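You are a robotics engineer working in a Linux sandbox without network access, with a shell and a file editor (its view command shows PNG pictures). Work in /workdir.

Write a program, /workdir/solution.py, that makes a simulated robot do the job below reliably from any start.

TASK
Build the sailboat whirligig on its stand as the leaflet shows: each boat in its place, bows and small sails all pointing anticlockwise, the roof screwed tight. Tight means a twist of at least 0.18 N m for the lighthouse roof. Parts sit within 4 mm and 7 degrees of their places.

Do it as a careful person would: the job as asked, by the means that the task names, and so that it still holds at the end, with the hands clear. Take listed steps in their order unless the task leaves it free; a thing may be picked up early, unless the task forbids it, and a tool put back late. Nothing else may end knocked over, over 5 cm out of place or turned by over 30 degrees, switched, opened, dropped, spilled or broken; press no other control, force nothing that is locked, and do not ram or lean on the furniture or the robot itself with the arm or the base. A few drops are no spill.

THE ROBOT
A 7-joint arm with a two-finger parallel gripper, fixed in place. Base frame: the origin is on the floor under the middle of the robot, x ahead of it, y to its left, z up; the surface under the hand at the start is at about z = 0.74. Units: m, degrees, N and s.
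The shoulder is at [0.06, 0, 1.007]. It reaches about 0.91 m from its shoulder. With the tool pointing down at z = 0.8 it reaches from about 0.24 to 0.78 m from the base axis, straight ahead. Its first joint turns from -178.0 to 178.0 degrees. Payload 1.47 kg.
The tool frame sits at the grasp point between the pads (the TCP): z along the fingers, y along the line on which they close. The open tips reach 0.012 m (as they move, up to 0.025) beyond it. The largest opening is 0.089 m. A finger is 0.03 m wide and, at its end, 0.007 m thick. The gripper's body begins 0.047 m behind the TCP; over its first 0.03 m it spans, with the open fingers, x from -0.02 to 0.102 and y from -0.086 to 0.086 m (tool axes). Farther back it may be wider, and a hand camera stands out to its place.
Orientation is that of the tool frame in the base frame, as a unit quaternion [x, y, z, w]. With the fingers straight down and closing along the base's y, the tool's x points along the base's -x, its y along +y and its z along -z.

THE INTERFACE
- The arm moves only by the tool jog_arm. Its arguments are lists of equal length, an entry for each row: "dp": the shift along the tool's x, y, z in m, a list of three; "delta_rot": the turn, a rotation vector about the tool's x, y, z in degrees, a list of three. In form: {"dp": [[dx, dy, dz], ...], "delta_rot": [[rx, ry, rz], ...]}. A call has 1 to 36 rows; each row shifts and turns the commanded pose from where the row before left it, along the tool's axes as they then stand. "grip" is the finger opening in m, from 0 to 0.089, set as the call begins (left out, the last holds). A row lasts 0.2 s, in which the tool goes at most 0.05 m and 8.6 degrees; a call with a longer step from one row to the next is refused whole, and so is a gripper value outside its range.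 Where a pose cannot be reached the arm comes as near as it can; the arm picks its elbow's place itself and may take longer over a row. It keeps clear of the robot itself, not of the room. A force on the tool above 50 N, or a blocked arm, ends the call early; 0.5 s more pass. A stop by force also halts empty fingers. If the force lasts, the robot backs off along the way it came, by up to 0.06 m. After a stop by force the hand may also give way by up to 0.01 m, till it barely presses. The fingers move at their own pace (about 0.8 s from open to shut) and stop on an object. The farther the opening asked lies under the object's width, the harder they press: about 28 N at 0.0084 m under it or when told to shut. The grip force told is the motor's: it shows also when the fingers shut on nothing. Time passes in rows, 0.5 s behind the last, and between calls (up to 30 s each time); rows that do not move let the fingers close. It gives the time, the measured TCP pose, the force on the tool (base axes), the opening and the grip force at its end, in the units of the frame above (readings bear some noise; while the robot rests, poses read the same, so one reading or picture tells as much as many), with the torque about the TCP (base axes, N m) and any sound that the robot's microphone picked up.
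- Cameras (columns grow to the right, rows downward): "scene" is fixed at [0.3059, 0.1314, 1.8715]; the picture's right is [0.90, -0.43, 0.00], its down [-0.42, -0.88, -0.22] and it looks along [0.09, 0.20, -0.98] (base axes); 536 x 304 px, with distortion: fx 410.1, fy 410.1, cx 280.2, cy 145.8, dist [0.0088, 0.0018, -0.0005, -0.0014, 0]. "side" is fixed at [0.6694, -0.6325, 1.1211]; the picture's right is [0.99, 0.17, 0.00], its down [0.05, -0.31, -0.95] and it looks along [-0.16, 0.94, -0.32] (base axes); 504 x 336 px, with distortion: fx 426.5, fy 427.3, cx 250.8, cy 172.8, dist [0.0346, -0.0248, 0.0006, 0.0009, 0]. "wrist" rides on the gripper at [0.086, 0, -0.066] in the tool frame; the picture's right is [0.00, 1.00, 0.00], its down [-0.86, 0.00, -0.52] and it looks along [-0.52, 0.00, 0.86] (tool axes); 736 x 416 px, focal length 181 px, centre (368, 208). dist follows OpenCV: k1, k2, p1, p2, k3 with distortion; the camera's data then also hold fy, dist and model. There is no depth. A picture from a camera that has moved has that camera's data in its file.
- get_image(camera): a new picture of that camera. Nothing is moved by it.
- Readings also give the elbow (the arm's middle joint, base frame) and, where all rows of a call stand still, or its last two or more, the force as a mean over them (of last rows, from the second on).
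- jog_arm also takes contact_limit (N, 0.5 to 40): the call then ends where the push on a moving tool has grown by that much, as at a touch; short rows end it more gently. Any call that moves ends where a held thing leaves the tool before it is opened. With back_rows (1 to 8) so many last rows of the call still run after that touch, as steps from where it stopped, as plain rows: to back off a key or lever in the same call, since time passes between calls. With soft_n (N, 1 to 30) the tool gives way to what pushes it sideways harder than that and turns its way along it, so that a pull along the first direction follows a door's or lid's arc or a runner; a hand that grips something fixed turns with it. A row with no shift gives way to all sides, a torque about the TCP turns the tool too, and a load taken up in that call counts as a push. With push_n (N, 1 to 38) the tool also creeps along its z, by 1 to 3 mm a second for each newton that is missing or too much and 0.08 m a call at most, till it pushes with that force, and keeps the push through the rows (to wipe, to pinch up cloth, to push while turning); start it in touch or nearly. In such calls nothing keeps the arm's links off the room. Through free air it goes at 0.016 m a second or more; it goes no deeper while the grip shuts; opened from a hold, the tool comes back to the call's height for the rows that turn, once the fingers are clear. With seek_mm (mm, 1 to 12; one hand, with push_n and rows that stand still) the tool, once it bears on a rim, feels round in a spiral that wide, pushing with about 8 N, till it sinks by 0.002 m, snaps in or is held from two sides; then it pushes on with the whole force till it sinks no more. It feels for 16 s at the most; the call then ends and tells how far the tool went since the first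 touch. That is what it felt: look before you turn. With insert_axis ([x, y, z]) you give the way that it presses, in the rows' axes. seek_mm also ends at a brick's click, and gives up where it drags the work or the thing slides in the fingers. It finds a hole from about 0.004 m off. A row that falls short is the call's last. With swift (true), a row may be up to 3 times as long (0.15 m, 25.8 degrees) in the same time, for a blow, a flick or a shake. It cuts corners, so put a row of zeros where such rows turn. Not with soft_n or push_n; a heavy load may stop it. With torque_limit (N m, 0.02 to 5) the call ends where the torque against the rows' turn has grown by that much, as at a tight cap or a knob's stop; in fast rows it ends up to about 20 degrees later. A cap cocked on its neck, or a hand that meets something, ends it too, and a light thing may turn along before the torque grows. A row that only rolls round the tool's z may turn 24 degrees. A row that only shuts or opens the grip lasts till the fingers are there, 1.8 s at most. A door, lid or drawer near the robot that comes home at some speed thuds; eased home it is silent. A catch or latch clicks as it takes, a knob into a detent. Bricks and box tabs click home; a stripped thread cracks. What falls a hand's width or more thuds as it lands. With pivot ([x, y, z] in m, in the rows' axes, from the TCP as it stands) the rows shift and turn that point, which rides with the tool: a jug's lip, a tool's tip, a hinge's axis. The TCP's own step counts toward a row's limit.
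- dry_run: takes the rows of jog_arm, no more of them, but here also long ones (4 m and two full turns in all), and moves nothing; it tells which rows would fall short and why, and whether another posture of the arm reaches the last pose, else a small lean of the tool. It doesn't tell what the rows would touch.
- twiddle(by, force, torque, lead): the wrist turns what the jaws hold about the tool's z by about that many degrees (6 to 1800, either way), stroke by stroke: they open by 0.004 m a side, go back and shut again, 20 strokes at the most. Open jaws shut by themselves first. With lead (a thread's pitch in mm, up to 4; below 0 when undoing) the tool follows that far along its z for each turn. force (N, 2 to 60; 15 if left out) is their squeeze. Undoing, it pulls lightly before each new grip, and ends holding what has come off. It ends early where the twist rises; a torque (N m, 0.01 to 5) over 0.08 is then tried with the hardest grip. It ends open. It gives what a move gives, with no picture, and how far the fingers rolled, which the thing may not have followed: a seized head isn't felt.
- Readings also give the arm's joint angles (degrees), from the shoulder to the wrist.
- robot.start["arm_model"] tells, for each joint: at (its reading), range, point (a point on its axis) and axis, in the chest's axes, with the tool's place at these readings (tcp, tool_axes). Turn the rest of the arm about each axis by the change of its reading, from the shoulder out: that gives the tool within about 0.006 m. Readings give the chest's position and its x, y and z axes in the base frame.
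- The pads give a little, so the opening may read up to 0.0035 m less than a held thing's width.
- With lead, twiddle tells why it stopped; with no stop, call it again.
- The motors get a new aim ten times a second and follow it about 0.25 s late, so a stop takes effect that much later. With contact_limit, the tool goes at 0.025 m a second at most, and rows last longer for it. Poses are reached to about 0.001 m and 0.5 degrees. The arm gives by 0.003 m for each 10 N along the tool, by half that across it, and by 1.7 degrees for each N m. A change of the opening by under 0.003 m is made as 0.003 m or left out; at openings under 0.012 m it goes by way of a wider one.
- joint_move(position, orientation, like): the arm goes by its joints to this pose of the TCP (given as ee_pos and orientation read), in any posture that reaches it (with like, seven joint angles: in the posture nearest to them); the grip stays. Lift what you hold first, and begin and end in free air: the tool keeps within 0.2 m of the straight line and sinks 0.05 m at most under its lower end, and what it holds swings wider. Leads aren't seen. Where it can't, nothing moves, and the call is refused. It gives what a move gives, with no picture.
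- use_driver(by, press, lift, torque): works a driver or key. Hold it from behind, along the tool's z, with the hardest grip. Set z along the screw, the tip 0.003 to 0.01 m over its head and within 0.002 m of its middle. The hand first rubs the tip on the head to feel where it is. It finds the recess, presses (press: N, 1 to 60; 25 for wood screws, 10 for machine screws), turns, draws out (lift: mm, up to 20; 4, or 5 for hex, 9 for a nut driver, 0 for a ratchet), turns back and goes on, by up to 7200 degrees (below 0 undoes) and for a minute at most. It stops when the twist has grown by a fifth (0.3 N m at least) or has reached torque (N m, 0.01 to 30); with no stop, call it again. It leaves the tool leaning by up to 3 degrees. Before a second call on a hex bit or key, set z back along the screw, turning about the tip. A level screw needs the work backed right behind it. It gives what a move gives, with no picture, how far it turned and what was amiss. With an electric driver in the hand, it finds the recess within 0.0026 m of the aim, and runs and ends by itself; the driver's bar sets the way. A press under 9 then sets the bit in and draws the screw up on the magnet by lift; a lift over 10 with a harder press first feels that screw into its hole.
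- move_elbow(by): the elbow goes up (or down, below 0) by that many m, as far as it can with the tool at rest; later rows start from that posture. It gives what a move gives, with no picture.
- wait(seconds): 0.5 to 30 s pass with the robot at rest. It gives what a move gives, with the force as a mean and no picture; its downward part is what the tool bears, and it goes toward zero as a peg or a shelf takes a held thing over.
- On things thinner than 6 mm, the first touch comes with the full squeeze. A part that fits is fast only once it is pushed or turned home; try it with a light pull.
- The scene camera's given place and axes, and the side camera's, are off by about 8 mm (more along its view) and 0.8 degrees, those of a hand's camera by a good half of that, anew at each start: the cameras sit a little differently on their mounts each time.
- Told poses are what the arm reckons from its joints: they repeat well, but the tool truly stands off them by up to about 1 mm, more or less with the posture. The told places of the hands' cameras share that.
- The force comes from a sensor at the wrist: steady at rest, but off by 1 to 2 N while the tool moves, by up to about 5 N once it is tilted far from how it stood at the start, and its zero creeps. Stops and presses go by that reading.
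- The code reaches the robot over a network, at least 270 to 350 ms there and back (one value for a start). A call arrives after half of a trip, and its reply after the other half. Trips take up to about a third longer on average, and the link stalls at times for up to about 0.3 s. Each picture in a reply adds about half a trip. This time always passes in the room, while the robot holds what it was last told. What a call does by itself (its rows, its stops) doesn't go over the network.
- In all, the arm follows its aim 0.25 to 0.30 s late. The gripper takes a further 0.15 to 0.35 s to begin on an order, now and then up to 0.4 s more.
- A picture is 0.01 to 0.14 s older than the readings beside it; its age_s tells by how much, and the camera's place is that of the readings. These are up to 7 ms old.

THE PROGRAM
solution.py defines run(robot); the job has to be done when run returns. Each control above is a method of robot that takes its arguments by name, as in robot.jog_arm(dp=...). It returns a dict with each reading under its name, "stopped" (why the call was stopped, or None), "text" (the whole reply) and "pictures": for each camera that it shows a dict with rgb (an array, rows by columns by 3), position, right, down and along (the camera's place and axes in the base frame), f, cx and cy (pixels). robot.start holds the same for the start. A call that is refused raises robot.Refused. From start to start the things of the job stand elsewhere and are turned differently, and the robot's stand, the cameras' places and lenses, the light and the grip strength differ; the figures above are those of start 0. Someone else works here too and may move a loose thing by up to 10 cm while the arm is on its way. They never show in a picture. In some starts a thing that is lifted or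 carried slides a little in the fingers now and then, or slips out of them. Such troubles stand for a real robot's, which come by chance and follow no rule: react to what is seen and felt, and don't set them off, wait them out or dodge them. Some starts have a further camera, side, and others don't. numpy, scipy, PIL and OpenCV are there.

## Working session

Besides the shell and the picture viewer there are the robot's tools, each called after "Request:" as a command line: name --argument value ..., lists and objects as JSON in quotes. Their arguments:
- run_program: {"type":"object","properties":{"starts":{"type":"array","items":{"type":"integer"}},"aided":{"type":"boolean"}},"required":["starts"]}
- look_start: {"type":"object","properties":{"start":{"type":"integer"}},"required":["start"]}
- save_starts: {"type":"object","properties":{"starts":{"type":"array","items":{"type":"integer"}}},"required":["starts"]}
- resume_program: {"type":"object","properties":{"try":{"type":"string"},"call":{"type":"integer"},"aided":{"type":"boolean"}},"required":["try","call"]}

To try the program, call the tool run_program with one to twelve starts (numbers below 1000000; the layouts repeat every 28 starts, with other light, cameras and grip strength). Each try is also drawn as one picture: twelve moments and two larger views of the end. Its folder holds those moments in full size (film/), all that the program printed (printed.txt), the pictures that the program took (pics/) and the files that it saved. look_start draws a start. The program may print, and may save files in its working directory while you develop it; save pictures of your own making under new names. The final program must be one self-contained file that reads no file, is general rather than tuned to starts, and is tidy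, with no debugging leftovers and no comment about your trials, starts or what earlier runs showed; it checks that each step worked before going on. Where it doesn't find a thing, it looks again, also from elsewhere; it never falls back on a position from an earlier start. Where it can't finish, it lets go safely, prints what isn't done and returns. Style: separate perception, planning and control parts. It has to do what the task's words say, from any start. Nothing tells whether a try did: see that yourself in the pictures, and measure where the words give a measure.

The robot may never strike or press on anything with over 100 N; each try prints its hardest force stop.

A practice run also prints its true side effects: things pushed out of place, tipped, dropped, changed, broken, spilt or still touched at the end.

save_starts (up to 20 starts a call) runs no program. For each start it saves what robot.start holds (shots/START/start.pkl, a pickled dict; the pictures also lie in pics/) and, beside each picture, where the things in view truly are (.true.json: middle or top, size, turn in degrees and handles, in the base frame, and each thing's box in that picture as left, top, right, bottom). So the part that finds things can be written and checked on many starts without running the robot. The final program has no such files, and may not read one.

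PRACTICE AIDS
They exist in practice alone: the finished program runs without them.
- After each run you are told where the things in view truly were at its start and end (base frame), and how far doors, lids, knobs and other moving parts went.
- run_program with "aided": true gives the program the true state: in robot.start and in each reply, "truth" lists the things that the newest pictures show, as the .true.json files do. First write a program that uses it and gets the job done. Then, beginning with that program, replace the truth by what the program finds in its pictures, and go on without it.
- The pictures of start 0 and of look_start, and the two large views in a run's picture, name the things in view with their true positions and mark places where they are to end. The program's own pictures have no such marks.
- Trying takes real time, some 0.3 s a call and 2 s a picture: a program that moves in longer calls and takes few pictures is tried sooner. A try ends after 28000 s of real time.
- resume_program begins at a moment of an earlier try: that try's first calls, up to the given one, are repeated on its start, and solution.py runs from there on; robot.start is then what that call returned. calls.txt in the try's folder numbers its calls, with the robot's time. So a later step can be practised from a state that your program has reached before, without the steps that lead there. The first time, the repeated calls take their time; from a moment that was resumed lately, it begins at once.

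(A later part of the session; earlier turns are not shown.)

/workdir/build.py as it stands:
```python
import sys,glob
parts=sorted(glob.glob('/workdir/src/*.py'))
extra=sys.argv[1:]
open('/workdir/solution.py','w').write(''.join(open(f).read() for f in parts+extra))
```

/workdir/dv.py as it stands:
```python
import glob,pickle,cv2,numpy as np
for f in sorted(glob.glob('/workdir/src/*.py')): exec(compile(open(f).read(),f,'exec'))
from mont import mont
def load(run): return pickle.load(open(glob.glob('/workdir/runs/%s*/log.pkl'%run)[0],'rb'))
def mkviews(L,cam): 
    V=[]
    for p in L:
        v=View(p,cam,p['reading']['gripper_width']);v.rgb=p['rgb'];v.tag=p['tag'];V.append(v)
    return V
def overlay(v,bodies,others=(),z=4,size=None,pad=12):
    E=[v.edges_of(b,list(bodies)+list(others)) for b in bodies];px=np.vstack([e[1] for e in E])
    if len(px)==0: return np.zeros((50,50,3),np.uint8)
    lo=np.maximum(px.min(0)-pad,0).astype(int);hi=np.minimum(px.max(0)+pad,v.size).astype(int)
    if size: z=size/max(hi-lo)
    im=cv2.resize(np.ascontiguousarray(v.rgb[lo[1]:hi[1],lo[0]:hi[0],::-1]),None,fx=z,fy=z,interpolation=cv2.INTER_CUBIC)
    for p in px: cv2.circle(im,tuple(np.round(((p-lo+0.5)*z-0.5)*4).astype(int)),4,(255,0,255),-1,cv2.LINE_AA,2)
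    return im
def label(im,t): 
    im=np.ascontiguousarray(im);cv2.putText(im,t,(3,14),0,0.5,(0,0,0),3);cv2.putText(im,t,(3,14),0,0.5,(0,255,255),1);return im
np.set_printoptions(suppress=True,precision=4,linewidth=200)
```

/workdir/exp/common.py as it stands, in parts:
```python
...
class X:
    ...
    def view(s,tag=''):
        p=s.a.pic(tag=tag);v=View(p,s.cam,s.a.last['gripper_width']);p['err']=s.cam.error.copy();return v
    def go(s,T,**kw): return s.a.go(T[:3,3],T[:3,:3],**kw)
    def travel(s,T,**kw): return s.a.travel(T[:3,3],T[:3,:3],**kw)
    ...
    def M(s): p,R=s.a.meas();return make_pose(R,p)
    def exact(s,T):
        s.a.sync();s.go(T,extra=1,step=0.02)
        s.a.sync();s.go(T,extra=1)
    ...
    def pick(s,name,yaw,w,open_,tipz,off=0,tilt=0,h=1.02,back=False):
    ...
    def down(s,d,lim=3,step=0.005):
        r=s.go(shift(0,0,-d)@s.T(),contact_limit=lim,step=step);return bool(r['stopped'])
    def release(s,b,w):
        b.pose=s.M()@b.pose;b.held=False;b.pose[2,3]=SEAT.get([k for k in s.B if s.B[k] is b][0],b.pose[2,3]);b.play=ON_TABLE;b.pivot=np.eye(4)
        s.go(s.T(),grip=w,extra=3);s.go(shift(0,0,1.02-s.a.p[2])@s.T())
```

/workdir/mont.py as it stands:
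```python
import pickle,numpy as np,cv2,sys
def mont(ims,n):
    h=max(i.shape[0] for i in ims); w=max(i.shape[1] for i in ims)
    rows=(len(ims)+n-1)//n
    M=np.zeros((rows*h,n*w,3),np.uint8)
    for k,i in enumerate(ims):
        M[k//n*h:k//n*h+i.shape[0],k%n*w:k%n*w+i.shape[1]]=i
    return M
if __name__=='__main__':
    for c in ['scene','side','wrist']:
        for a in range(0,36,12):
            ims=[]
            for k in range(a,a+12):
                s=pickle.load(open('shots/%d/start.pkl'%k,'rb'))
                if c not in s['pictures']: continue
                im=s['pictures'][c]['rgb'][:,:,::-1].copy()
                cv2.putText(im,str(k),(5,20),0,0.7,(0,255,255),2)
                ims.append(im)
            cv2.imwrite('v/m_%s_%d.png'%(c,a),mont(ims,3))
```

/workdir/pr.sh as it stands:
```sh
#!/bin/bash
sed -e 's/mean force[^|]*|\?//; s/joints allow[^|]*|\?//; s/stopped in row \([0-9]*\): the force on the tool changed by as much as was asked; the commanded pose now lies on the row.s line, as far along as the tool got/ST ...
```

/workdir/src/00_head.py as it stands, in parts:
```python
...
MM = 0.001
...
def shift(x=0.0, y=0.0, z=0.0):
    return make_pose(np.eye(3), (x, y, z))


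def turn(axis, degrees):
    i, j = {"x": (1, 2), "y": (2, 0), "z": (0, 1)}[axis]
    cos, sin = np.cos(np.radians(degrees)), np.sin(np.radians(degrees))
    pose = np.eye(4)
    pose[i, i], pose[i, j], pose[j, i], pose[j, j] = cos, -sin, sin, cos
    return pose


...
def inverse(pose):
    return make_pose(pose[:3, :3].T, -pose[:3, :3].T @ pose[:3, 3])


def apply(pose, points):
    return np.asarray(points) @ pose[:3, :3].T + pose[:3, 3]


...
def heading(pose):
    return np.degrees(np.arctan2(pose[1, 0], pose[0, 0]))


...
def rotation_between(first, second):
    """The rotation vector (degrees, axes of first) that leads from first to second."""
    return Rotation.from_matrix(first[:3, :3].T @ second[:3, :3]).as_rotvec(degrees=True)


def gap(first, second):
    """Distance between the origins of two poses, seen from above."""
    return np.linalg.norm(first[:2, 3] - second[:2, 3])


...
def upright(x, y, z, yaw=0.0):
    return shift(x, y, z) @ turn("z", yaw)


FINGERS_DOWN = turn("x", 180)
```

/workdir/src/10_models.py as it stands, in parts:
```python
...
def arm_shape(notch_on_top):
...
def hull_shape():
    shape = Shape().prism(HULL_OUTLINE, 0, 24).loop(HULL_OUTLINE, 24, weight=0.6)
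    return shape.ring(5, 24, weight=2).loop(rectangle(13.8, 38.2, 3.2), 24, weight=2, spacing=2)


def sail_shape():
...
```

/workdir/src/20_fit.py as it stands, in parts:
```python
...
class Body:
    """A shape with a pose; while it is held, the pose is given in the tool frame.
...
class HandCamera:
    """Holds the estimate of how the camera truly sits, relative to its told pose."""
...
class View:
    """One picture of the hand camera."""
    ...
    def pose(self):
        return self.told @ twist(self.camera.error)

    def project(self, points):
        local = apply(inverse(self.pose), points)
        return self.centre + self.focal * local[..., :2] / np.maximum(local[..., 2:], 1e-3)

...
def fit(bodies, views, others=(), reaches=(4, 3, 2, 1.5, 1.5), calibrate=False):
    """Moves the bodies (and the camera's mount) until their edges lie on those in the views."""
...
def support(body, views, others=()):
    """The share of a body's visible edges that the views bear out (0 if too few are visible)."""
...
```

View /workdir/runs/010_start15/film.png

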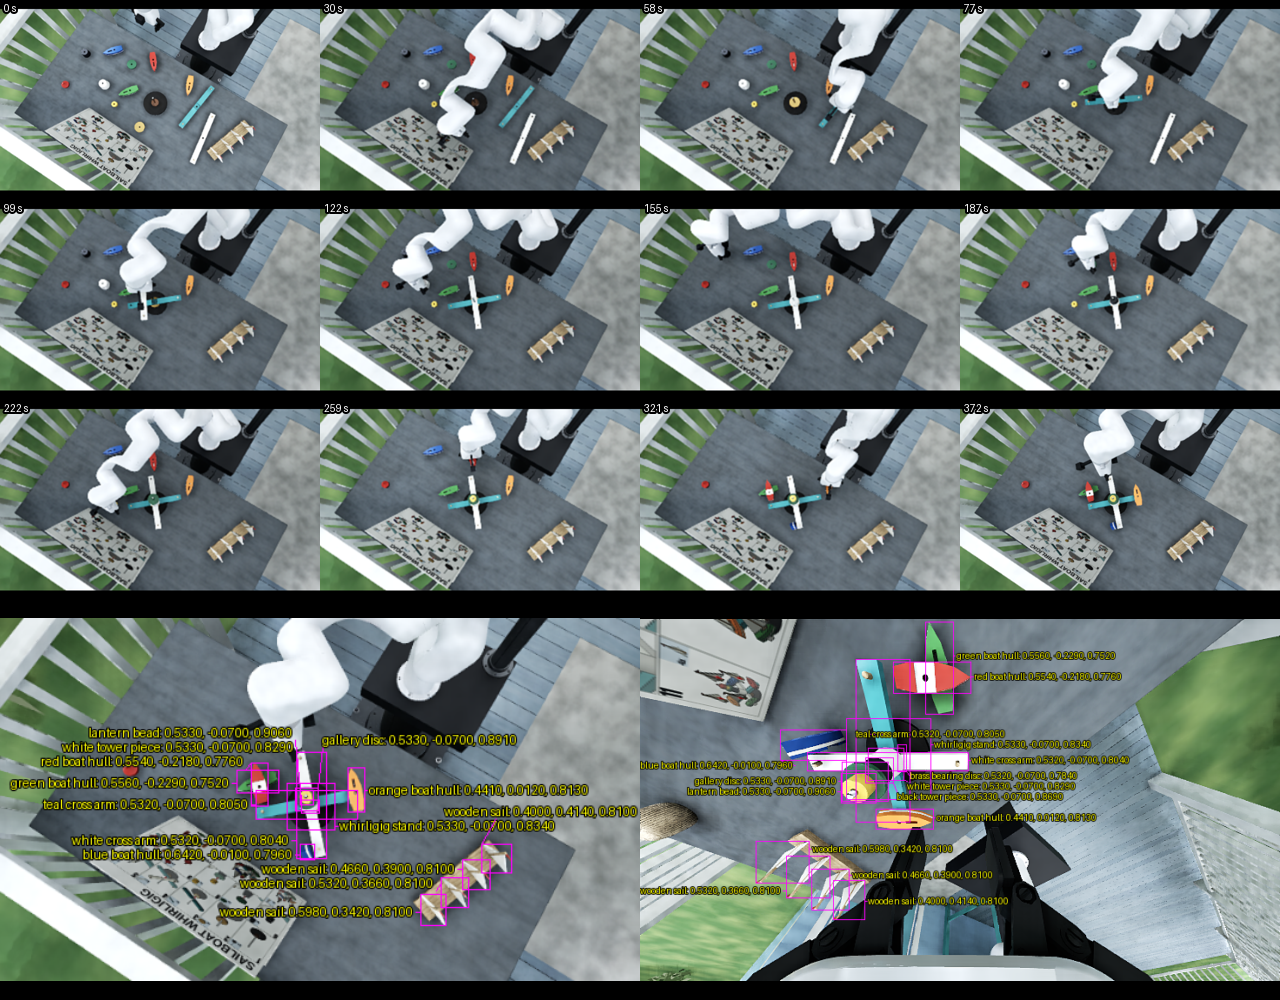

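```bash
cd /workdir && python3 - <<'E'
from dv import *
L=load('010');print([(i,p['tag']) for i,p in enumerate(L)])
cam=HandCamera();cam.error=L[-2]['err']
st=np.array([0.533,-0.07])
for i,p in enumerate(L):
    if p['cam']!='wrist' or i<11: continue
    v=View(p,cam,p['reading']['gripper_width']);r=[]
    if gap(v.tool,upright(*st,0))>0.3: continue
    for sh,y0 in((arm_shape(True),-50),(arm_shape(False),40)):
        Y=np.arange(y0-8,y0+8,0.5);S=[support(Body(sh,upright(*st,0.788,y)),[v]) for y in Y];r.append((float(Y[np.argmax(S)]),round(float(max(S)),2)))
    print(i,p['tag'],p['reading']['time_s'],r)
idx=[i for i,p in enumerate(L) if p['tag'] in('green','hull down','after hull')]
ims=[label(np.ascontiguousarray(L[i]['rgb'][:,:,::-1]),str(i)+L[i]['tag']) for i in idx[4:]]+[L[-1]['rgb'][:,:,::-1]]
cv2.imwrite('v/a.png',mont(ims,2))
E
```

```text
[(0, 'cal'), (1, 'cal'), (2, 'cal'), (3, 'cal'), (4, 'brass'), (5, 'closed'), (6, 'brass held'), (7, 'pre'), (8, 'deep'), (9, 'tealarm'), (10, 'closed'), (11, 'tealarm held'), (12, 'pre'), (13, 'deep'), (14, 'whitearm'), (15, 'closed'), (16, 'whitearm held'), (17, 'pre'), (18, 'deep'), (19, 'cross'), (20, 'white'), (21, 'closed'), (22, 'white held'), (23, 'pre'), (24, 'black'), (25, 'closed'), (26, 'black held'), (27, 'pre'), (28, 'gallery'), (29, 'closed'), (30, 'gallery held'), (31, 'pre'), (32, 'lantern'), (33, 'closed'), (34, 'lantern held'), (35, 'pre'), (36, 'cross'), (37, ''), (38, 'red'), (39, 'closed'), (40, 'red held'), (41, 'pre hull'), (42, 'hull down'), (43, 'after hull'), (44, ''), (45, 'blue'), (46, 'closed'), (47, 'blue held'), (48, 'pre hull'), (49, 'hull down'), (50, 'after hull'), (51, ''), (52, 'orange'), (53, 'closed'), (54, 'orange held'), (55, 'pre hull'), (56, 'hull down'), (57, 'after hull'), (58, ''),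 (59, 'green'), (60, 'closed'), (61, 'green held'), (62, 'pre hull'), (63, 'hull down'), (64, 'after hull'), (65, '')]
11 tealarm held 65.5 [(-56.0, 0.07), (32.0, 0.0)]
12 pre 69.4 [(-53.0, 0.25), (39.5, 0.06)]
13 deep 77.1 [(-54.0, 0.11), (44.0, 0.09)]
17 pre 98.8 [(-49.0, 0.5), (34.0, 0.17)]
18 deep 106.4 [(-49.0, 0.58), (38.0, 0.13)]
19 cross 113.4 [(-47.5, 0.69), (40.5, 0.77)]
21 closed 124.0 [(-42.5, 0.25), (38.5, 0.76)]
23 pre 130.7 [(-48.0, 0.73), (40.5, 0.64)]
27 pre 165.7 [(-47.5, 0.55), (40.5, 0.49)]
28 gallery 183.1 [(-47.0, 0.48), (41.5, 0.45)]
29 closed 188.8 [(-58.0, 0.0), (32.0, 0.0)]
30 gallery held 191.0 [(-47.5, 0.37), (41.5, 0.43)]
31 pre 195.2 [(-47.5, 0.57), (40.5, 0.45)]
32 lantern 218.3 [(-57.5, 0.11), (39.5, 0.85)]
33 closed 224.1 [(-58.0, 0.0), (32.0, 0.0)]
34 lantern held 226.2 [(-58.0, 0.0), (39.5, 0.7)]
35 pre 230.4 [(-47.5, 0.54), (40.5, 0.42)]
36 cross 246.0 [(-47.5, 0.59), (40.5, 0.63)]
38 red 251.0 [(-58.0, 0.0), (41.0, 0.51)]
39 closed 256.8 [(-58.0, 0.0), (32.0, 0.0)]
40 red held 258.9 [(-58.0, 0.0), (40.5, 0.32)]
41 pre hull 263.9 [(-47.5, 0.32), (41.0, 0.4)]
42 hull down 270.8 [(-44.5, 0.29), (41.5, 0.25)]
43 after hull 275.2 [(-47.0, 0.6), (42.0, 0.7)]
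48 pre hull 297.1 [(-46.5, 0.39), (42.5, 0.33)]
49 hull down 304.0 [(-48.0, 0.44), (45.5, 0.26)]
50 after hull 308.4 [(-48.0, 0.66), (43.0, 0.54)]
52 orange 315.0 [(-47.5, 0.54), (42.5, 0.75)]
53 closed 320.8 [(-46.5, 0.19), (32.0, 0.0)]
54 orange held 323.0 [(-47.5, 0.48), (42.5, 0.32)]
55 pre hull 330.6 [(-47.5, 0.33), (43.5, 0.44)]
56 hull down 337.5 [(-47.5, 0.42), (43.0, 0.45)]
57 after hull 341.9 [(-47.5, 0.57), (43.0, 0.66)]
59 green 348.2 [(-47.5, 0.71), (43.5, 0.77)]
60 closed 353.1 [(-47.5, 0.66), (44.0, 0.68)]
61 green held 355.2 [(-47.5, 0.63), (43.5, 0.57)]
62 pre hull 359.5 [(-47.5, 0.39), (43.0, 0.37)]
63 hull down 366.4 [(-47.5, 0.37), (43.5, 0.52)]
64 after hull 370.6 [(-48.0, 0.51), (43.5, 0.65)]
```

View /workdir/v/a.png

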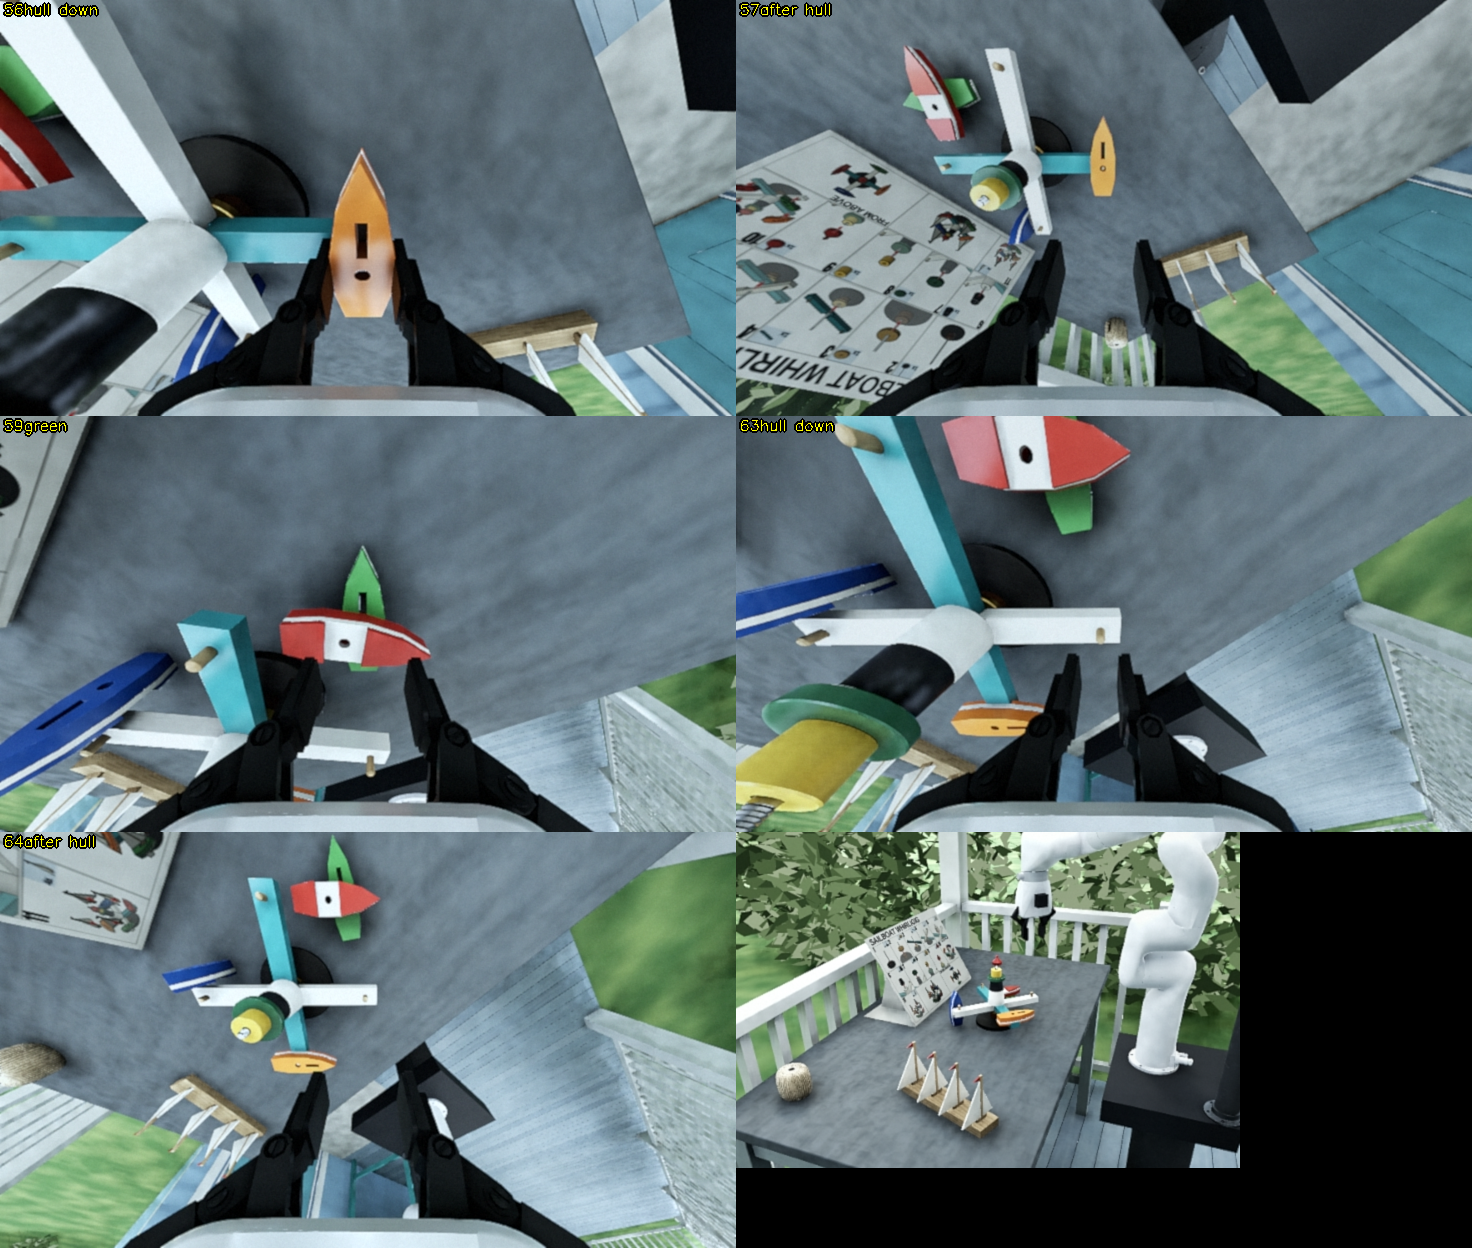

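```bash
cd /workdir && cat > exp/e5.py <<'E'
def run(robot):
    x=X(robot);a=x.a;x.cam.error=np.r_[np.radians([-0.093,-0.1477,-0.0497]),np.array([3.5714,-3.9883,2.3004])*MM]
    x.B={'sail%d'%i:Body(sail_shape(),upright(c[0],c[1],0.746,-110)@shift(0.012)) for i,c in enumerate([(0.4,0.414),(0.466,0.39),(0.532,0.366),(0.598,0.342)])}
    S=list(x.B.values());V=[]
    for p,y in (((0.36,0.43,0.93),-20),((0.66,0.32,0.93),160),((0.5,0.38,0.95),70),((0.5,0.38,0.95),-80),((0.62,0.33,0.9),150),((0.36,0.42,0.9),-10)):
        x.travel(upright(*p,y)@FINGERS_DOWN,h=0.98,extra=1);V.append(x.view('sails'))
    for b in S: b.play=(2,2,5,8,8,1)
    fit(S,V,reaches=(6,4,3,2,1.5))
    for b in S: print(b.pose[:3,3],rotation_between(upright(0,0,0,-110),b.pose),support(b,V,S))
    b=x.pick('sail1',heading(S[1].pose)+180,0.005,0.025,0.07);x.go(shift(0,0,0.1)@x.T())
    h=Body(hull_shape(),upright(0.441,0.012,0.801,-138)@shift(-0.0115),play=(2,2,5,5,5,1))
    slot=lambda z: h.pose@shift(0.026,0,0.024+z)
    x.travel(slot(0.03)@inverse(b.pose)@shift(-0.03,0.03),h=1.05,extra=1);v=x.view('pre sail');fit([h],[v],[b],reaches=(6,4,3,2,1.5));print(h.pose,support(h,[v],[b]))
    x.exact(slot(0.003)@inverse(b.pose));x.view('over slot');x.down(0.03,3);a.go(a.p,extra=3);print('foot',(x.M()@b.pose)[:3,3]);x.view('sail down');x.release(b,0.02)
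    for y in (-48,132,42): x.travel(upright(0.43,0.0,0.98,y)@shift(0.02)@FINGERS_DOWN,h=1.0,extra=1);x.view('sail in')
    b=x.pick('sail0',heading(S[0].pose)+180,0.005,0.025,0.09);x.go(shift(0,0,0.1)@x.T())
    T=upright(0.45,0.2,0.745,0)@turn('x',40)@inverse(b.pose)
    T=upright(0.45,0.2,0.745,-90)@turn('x',40)@inverse(b.pose)
    x.travel(T,h=1.0,extra=1);x.release(b,0.05)
    for p,y in (((0.40,0.2,0.83),0),((0.40,0.2,0.83),90),((0.40,0.2,0.83),-90),((0.40,0.2,0.88),0)):
        x.travel(upright(*p,y)@shift(-0.03)@FINGERS_DOWN,h=0.9,extra=1,grip=0.088);x.view('flat')
E
python3 build.py exp/lib1x.py exp/common.py exp/e5.py; tail -2 runs/010_start15/calls.txt
```

```text
193 370.9 s get_image
194 371.5 s get_image
```

Request:
resume_program --try "010_start15" --call 194 --aided true

```text
start 15: the program ran to its end; ended at 500 s after 55 calls; force stops 0; side effects: none; picture: runs/011_start15/film.png
truly, at the start (base frame, m): whirligig stand middle [0.533, -0.07, 0.834], turned 22.0 degrees; brass bearing disc middle [0.686, -0.073, 0.744], turned -6.0 degrees; teal cross arm middle [0.432, 0.132, 0.756], turned -8.0 degrees; white cross arm middle [0.56, 0.243, 0.756], turned 7.0 degrees; red boat hull middle [0.343, -0.2, 0.752], turned 39.0 degrees; wooden sail middle [0.4, 0.414, 0.81], turned -110.0 degrees; blue boat hull middle [0.406, -0.432, 0.752], turned -41.0 degrees; wooden sail middle [0.466, 0.39, 0.81], turned -110.0 degrees; orange boat hull middle [0.354, 0.039, 0.752], turned 21.0 degrees; wooden sail middle [0.532, 0.366, 0.81], turned -110.0 degrees; green boat hull middle [0.555, -0.23, 0.752], turned -37.0 degrees; wooden sail middle [0.598, 0.342, 0.81], turned -110.0 degrees; white tower piece middle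 [0.592, -0.364, 0.762], turned 13.0 degrees; black tower piece middle [0.496, -0.554, 0.757], turned 15.0 degrees; gallery disc middle [0.415, -0.301, 0.744], turned -99.0 degrees; lantern bead middle [0.654, -0.255, 0.751], turned 54.0 degrees
truly, at the end (base frame, m): whirligig stand middle [0.533, -0.07, 0.834], turned 22.0 degrees; teal cross arm middle [0.533, -0.07, 0.805], turned -48.0 degrees; white cross arm middle [0.533, -0.07, 0.804], turned 42.0 degrees; red boat hull middle [0.554, -0.218, 0.776], turned -136.0 degrees; wooden sail middle [0.398, 0.21, 0.742], turned -88.0 degrees; blue boat hull middle [0.642, -0.01, 0.796], turned -61.0 degrees; wooden sail middle [0.441, 0.01, 0.875], turned -138.0 degrees; orange boat hull middle [0.443, 0.012, 0.812], turned -137.0 degrees; wooden sail middle [0.532, 0.366, 0.81], turned -110.0 degrees; green boat hull middle [0.556, -0.229, 0.752], turned -37.0 degrees; wooden sail middle [0.597, 0.342, 0.81], turned -110.0 degrees; white tower piece middle [0.533, -0.07, 0.829], turned 47.0 degrees; black tower piece middle [0.533, -0.07, 0.869], turned 59.0 degrees; gallery disc middle [0.533, -0.07, 0.891], turned -67.0 degrees; lantern bead middle [0.533, -0.07, 0.906], turned 71.0 degrees; lighthouse roof middle [0.704, -0.551, 0.759], turned -83.0 degrees
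 [-9, 41, 70, 109, -44, 64, 10] joints allow a turn about the tool's z of: [180.0, -200.0]
go [0.3966 0.4046 0.8618] err [-0.2 -0.2  0.6] [ 0.07 -0.24  0.26] None t 465.3 F [0.2, -0.7, -0.4] [0.07, -0.1, 0.02] w 0.0047 26.3 [-9, 41, 70, 109, -44, 64, 10] mean force: [-0.06, -0.68, -0.35]|joints allow a turn about the tool's z of: [180.0, -200.0]
go [0.3966 0.4046 0.9018] err [0.  0.5 0.6] [0.03 0.01 0.25] None t 467.4 F [-0.3, -0.5, -0.9] [0.08, -0.05, 0.01] w 0.0047 26.1 [-11, 39, 75, 106, -41, 69, 8] mean force: [-0.39, -0.78, -0.6]|joints allow a turn about the tool's z of: [180.0, -200.0]
held [ -0.6507  -0.4666 115.4885] d [-0.2461 -0.4666  0.    ] [ 0.  0. -0.] 0.78
go [0.3966 0.4046 1.0018] err [ 0.6 -0.3  1. ] [0.03 0.01 0.1 ] None t 469.4 F [-0.5, -0.8, -0.3] [0.12, -0.1, 0.01] w 0.0047 26.2 [-13, 34, 82, 96, -34, 81, 4] joints allow a turn about the tool's z of: [190.0, -200.0]
travel [0.3752 0.2003 0.833 ] err [ 0.3 -0.2 -0.1] [-0.14  0.09  0.22] None t 473.2 F [-0.4, -0.9, -1.0] [0.12, -0.13, 0.07] w 0.0047 26.9 [-72, 35, 110, 162, -104, 53, 30] joints allow a turn about the tool's z of: [150.0, -210.0]
go [0.3752 0.2003 0.833 ] err [ 0.5 -0.   0.2] [-0.06  0.16  0.25] None t 475.7 F [-0.4, -1.1, -0.6] [0.14, -0.11, 0.09] w 0.0495 0.1 [-72, 35, 110, 162, -104, 53, 30] mean force: [-0.44, -0.99, -0.79]|joints allow a turn about the tool's z of: [150.0, -210.0]
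go [0.3752 0.2003 1.02  ] err [ 0.2  0.1 -0.3] [-0.06  0.01  0.25] None t 477.5 F [-0.2, -0.6, -1.0] [0.1, -0.13, 0.03] w 0.0495 0.0 [-83, 56, 143, 152, -72, 75, -1] joints allow a turn about the tool's z of: [190.0, -180.0]
travel [0.37 0.2  0.83] err [ 0.4 -0.3  0.5] [0.11 0.23 0.11] None t 483.4 F [-0.1, -0.5, -0.6] [0.1, -0.03, 0.0] w 0.0877 0.1 [-68, 28, 99, 146, -40, 47, 62] joints allow a turn about the tool's z of: [130.0, -260.0]
travel [0.4  0.17 0.83] err [-0.2  0.3  0.4] [ 0.08 -0.08  0.16] None t 488.1 F [-0.2, -0.7, -0.4] [0.12, -0.03, 0.0] w 0.0877 0.1 [-65, 54, 96, 141, -62, 66, -19] joints allow a turn about the tool's z of: [230.0, -160.0]
travel [0.4  0.23 0.83] err [1.  0.3 0.2] [-0.16  0.16 -0.16] None t 495.0 F [-0.3, -0.7, -0.9] [0.11, -0.06, 0.0] w 0.0877 0.2 [-76, -6, 110, 139, 9, 39, 117] joints allow a turn about the tool's z of: [90.0, -290.0]
travel [0.37 0.2  0.88] err [ 0.1  0.7 -0.1] [0.   0.11 0.11] None t 499.6 F [-0.5, -0.4, -1.0] [0.08, -0.07, -0.01] w 0.0877 0.0 [-72, 39, 109, 142, -43, 61, 66] joints allow a turn about the tool's z of: [130.0, -260.0]
```

```bash
cd /workdir && ./pr.sh 011 | grep -v "^travel" | head -36 | cut -c1-200; python3 - <<'E'
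from dv import *
L=load('011');print([(i,p['tag']) for i,p in enumerate(L)])
idx=[i for i,p in enumerate(L) if p['tag'] in('sail1 held','pre sail','sail down','sail in','flat')]
ims=[label(np.ascontiguousarray(L[i]['rgb'][:,:,::-1]),str(i)+L[i]['tag']) for i in idx[:8]]
cv2.imwrite('v/a.png',mont(ims,2))
E
```

```text
[0.3966 0.403  0.7471] [-0.3507  0.0858  0.2356] 0.73875040168781
[0.4625 0.3788 0.7458] [ 0.2289 -0.1727 -0.2453] 0.7563850125819931
[0.5291 0.3554 0.7457] [ 0.0715  0.2858 -0.0797] 0.7104074675101748
[0.5949 0.3307 0.7463] [ 0.2172 -0.1731 -0.6555] 0.8010522800908019
sail1 refit [ 0.5154 -0.1442  0.0851] 0.781768791054423
go [0.463  0.3786 0.8406] err [-0.3  0.2  0.2] [-0.2   0.21 -0.1 ] None t 417.2 F [-0.4, -0.5, -0.4] [0.08, -0.06, 0.0] w 0.0254 0.0 [-12, 49, 69, 103, -51, 66, 5] 
go [0.463  0.3786 0.8406] err [-0.2  0.3  0.5] [-0.13  0.12 -0.1 ] None t 419.2 F [-0.5, -0.5, -0.2] [0.08, -0.07, 0.0] w 0.0047 26.7 [-12, 49, 69, 103, -51, 66, 5] 
go [0.463  0.3786 0.8806] err [-0.2 -0.1  0.3] [-0.13  0.12 -0.1 ] None t 421.4 F [-0.3, -0.3, -0.8] [0.05, -0.04, 0.0] w 0.0047 26.5 [-13, 47, 73, 101, -48, 70, 3] 
held [-0.5634  0.3976 95.4747] d [-0.5802  0.3976  0.    ] [-0. -0. -0.] 0.76
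go [0.463  0.3786 0.9806] err [-0.2 -0.6  0.2] [-0.   -0.07  0.06] None t 423.3 F [-0.1, -0.4, -1.0] [0.06, -0.03, -0.01] w 0.0047 26.2 [-15, 41, 80, 93, -41, 81, -1] 
[[-0.7434  0.6688 -0.0041  0.4504]
 [-0.6689 -0.7434  0.0017  0.0191]
 [-0.0019  0.004   1.      0.8011]
 [ 0.      0.      0.      1.    ]] 0.8258213375059055
go [0.431  0.0022 0.9236] err [ 0.1 -0.  -0.3] [ 0.06  0.24 -0.06] None t 430.1 F [-0.3, -0.5, -0.5] [0.08, -0.05, 0.0] w 0.0047 26.8 [-98, 56, 112, 136, -51, 79, 0] 
go [0.431  0.0022 0.9236] err [ 0.  -0.2  1.1] [ 0.06  0.24 -0.06] None t 431.3 F [-0.3, -0.5, -0.5] [0.08, -0.05, 0.0] w 0.0047 25.9 [-98, 56, 112, 136, -51, 79, 0] 
go [0.431  0.0022 0.8936] err [0.3 1.  3.1] [ 0.17  0.28 -0.06] STOP7 t 434.4 F [-1.0, 1.1, 0.4] [0.14, 0.07, 0.06] w 0.0047 26.5 [-97, 56, 108, 139, -54, 75, 1] STOP7
go [0.4313 0.0032 0.8967] err [ 0.1 -0.3  0.2] [0.07 0.15 0.  ] None t 436.0 F [-1.5, 1.2, 0.7] [0.16, 0.07, 0.05] w 0.0047 26.4 [-97, 56, 108, 138, -54, 75, 0] 
foot [0.4306 0.0028 0.8014]
go [0.4313 0.0032 0.8967] err [ 0.1 -0.7 -0.6] [-0.32 -0.12  0.  ] None t 438.5 F [-0.3, -0.5, -0.3] [0.09, -0.05, -0.01] w 0.0199 0.0 [-97, 55, 108, 139, -54, 75, 1] 
go [0.4313 0.0032 1.02  ] err [-1.1 -1.1  0.2] [-0.28 -0.23 -0.  ] None t 440.1 F [0.1, -0.3, -0.8] [0.04, 0.0, -0.01] w 0.0199 0.1 [-98, 53, 123, 126, -42, 91, -3] 
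sail0 refit [-1.3623  0.3055  0.0218] 0.8011911198576717
go [0.3966 0.4046 0.8618] err [-0.6 -0.1  0.3] [ 0.1  -0.08  0.25] None t 463.5 F [-0.3, -0.5, -0.3] [0.08, -0.04, 0.01] w 0.025 0.0 [-9, 41, 70, 109, -44, 64, 10] 
go [0.3966 0.4046 0.8618] err [-0.2 -0.2  0.6] [ 0.07 -0.24  0.26] None t 465.3 F [0.2, -0.7, -0.4] [0.07, -0.1, 0.02] w 0.0047 26.3 [-9, 41, 70, 109, -44, 64, 10] 
go [0.3966 0.4046 0.9018] err [0.  0.5 0.6] [0.03 0.01 0.25] None t 467.4 F [-0.3, -0.5, -0.9] [0.08, -0.05, 0.01] w 0.0047 26.1 [-11, 39, 75, 106, -41, 69, 8] 
held [ -0.6507  -0.4666 115.4885] d [-0.2461 -0.4666  0.    ] [ 0.  0. -0.] 0.78
go [0.3966 0.4046 1.0018] err [ 0.6 -0.3  1. ] [0.03 0.01 0.1 ] None t 469.4 F [-0.5, -0.8, -0.3] [0.12, -0.1, 0.01] w 0.0047 26.2 [-13, 34, 82, 96, -34, 81, 4] 
go [0.3752 0.2003 0.833 ] err [ 0.5 -0.   0.2] [-0.06  0.16  0.25] None t 475.7 F [-0.4, -1.1, -0.6] [0.14, -0.11, 0.09] w 0.0495 0.1 [-72, 35, 110, 162, -104, 53, 30] 
go [0.3752 0.2003 1.02  ] err [ 0.2  0.1 -0.3] [-0.06  0.01  0.25] None t 477.5 F [-0.2, -0.6, -1.0] [0.1, -0.13, 0.03] w 0.0495 0.0 [-83, 56, 143, 152, -72, 75, -1] 
[(0, 'sails'), (1, 'sails'), (2, 'sails'), (3, 'sails'), (4, 'sails'), (5, 'sails'), (6, 'sail1'), (7, 'closed'), (8, 'sail1 held'), (9, 'pre sail'), (10, 'over slot'), (11, 'sail down'), (12, 'sail in'), (13, 'sail in'), (14, 'sail in'), (15, 'sail0'), (16, 'closed'), (17, 'sail0 held'), (18, 'flat'), (19, 'flat'), (20, 'flat'), (21, 'flat')]
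```

View /workdir/v/a.png

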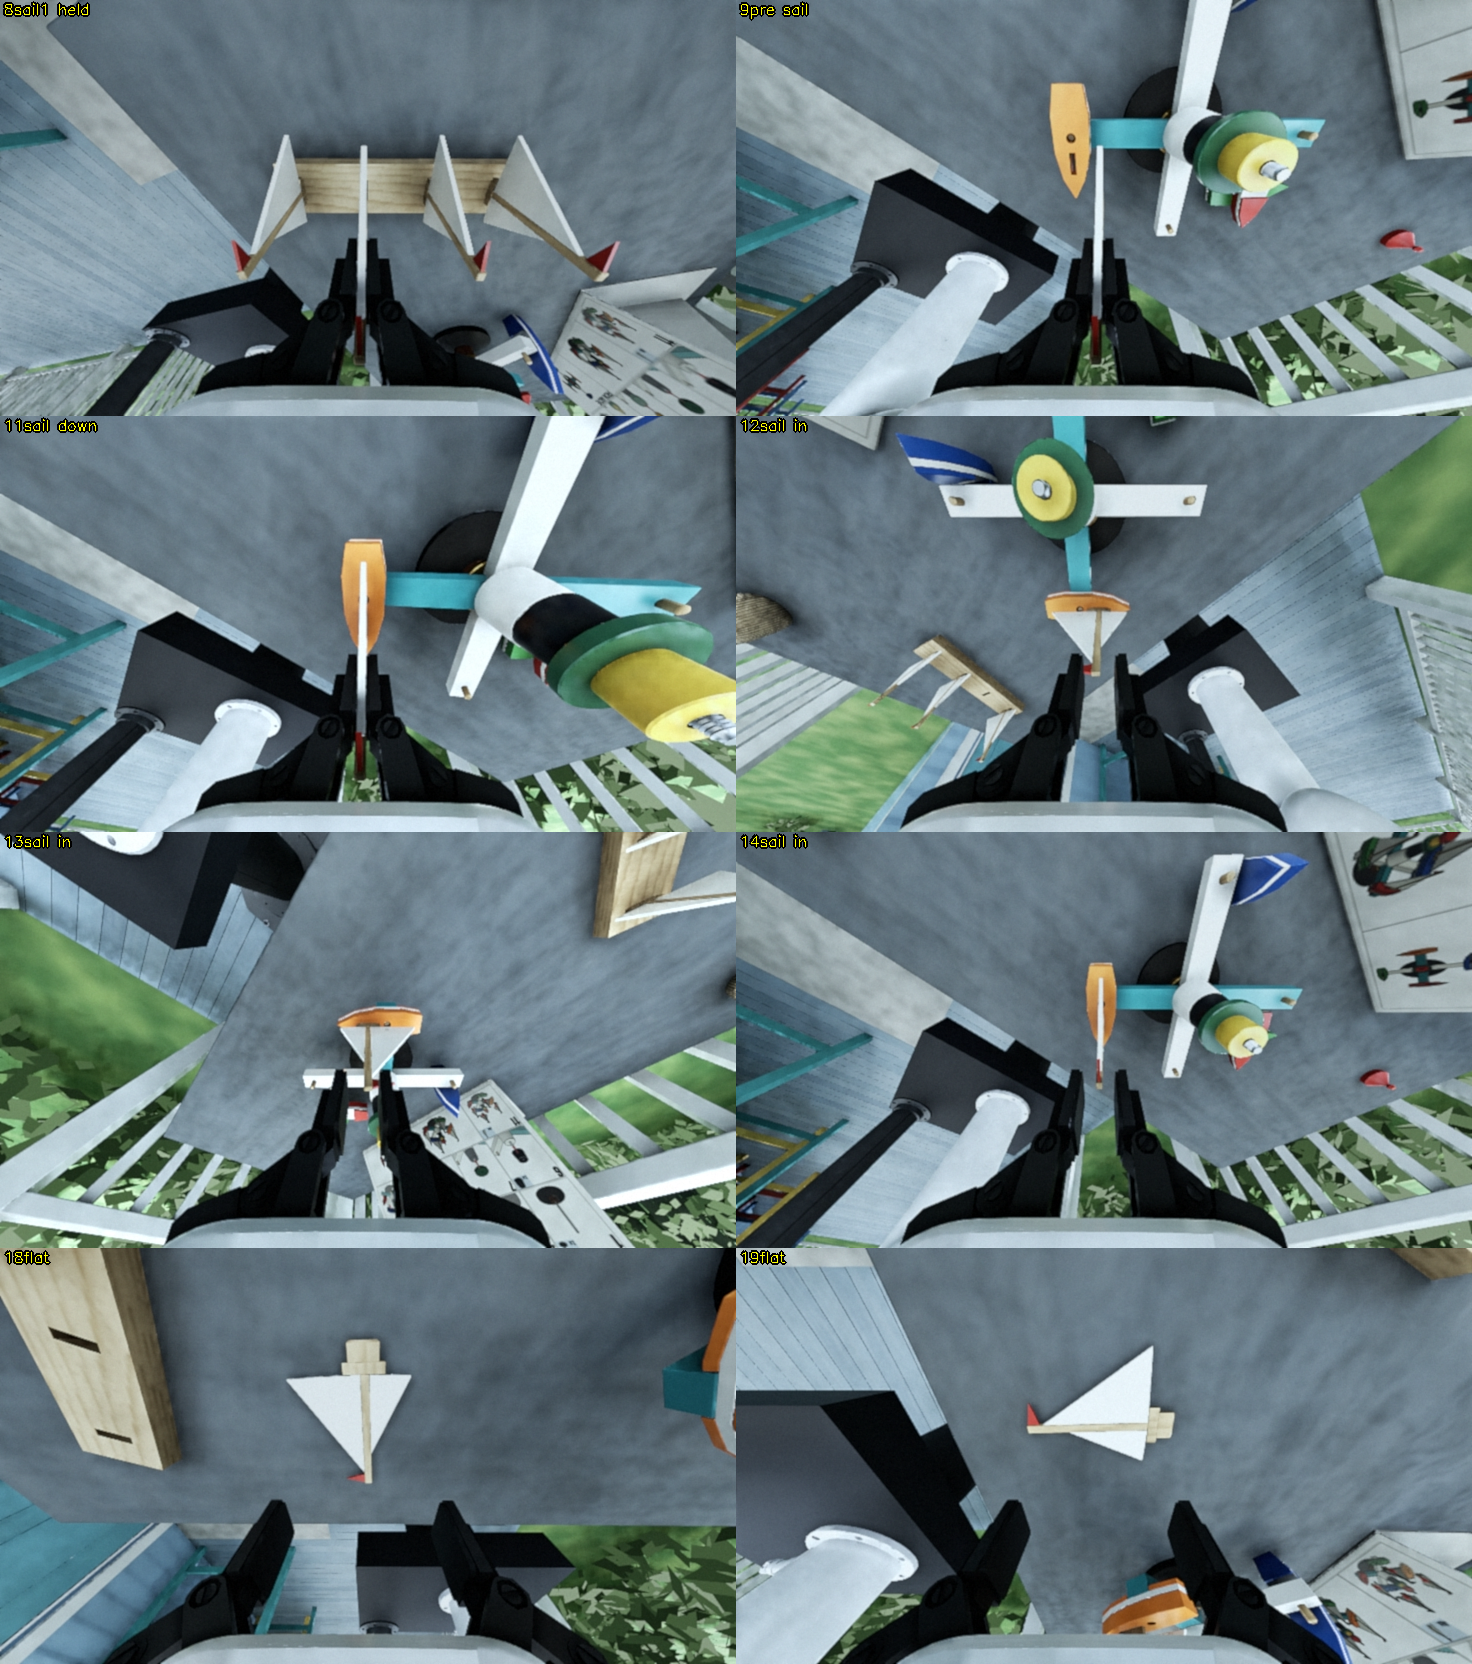

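```bash
cd /workdir && cat >> dv.py <<'E'
def rectify(v,T,x0,x1,y0,y1,res=0.15,grid=10):
    X,Y=np.meshgrid(np.arange(x0,x1,res),np.arange(y1,y0,-res));P=apply(T,np.stack([X,Y,0*X],-1)*MM)
    px=v.project(P).astype(np.float32);im=cv2.remap(np.ascontiguousarray(v.rgb[:,:,::-1]),px[...,0],px[...,1],cv2.INTER_CUBIC)
    for x in range(int(np.ceil(x0/grid))*grid,int(x1),grid):
        for y in range(int(np.ceil(y0/grid))*grid,int(y1),grid): cv2.drawMarker(im,(int(round((x-x0)/res)),int(round((y1-y)/res))),(0,0,255) if x and y else (255,0,0),0,7,1)
    return im
E
python3 - <<'E'
from dv import *
L=load('011');cam=HandCamera();cam.error=L[-2]['err'];V=mkviews(L,cam)
b=Body(sail_shape(),upright(0.398,0.21,0.7425,-88)@turn('x',90)@shift(0.012,0,-0.064),play=(0,5,0,5,0,5));fit([b],V[18:],reaches=(8,6,4,3,2,1.5));print(b.pose,support(b,V[18:]))
T=b.pose@turn('x',90)@shift(0,0,-0.0022)
cv2.imwrite('v/a.png',mont([rectify(v,T,-70,45,-8,135) for v in V[18:20]],2))
E
```

```text
[[ 0.0322  0.     -0.9995  0.4626]
 [-0.9995  0.     -0.0322  0.2009]
 [ 0.      1.      0.      0.7425]
 [ 0.      0.      0.      1.    ]] 0.6575328506869843
```

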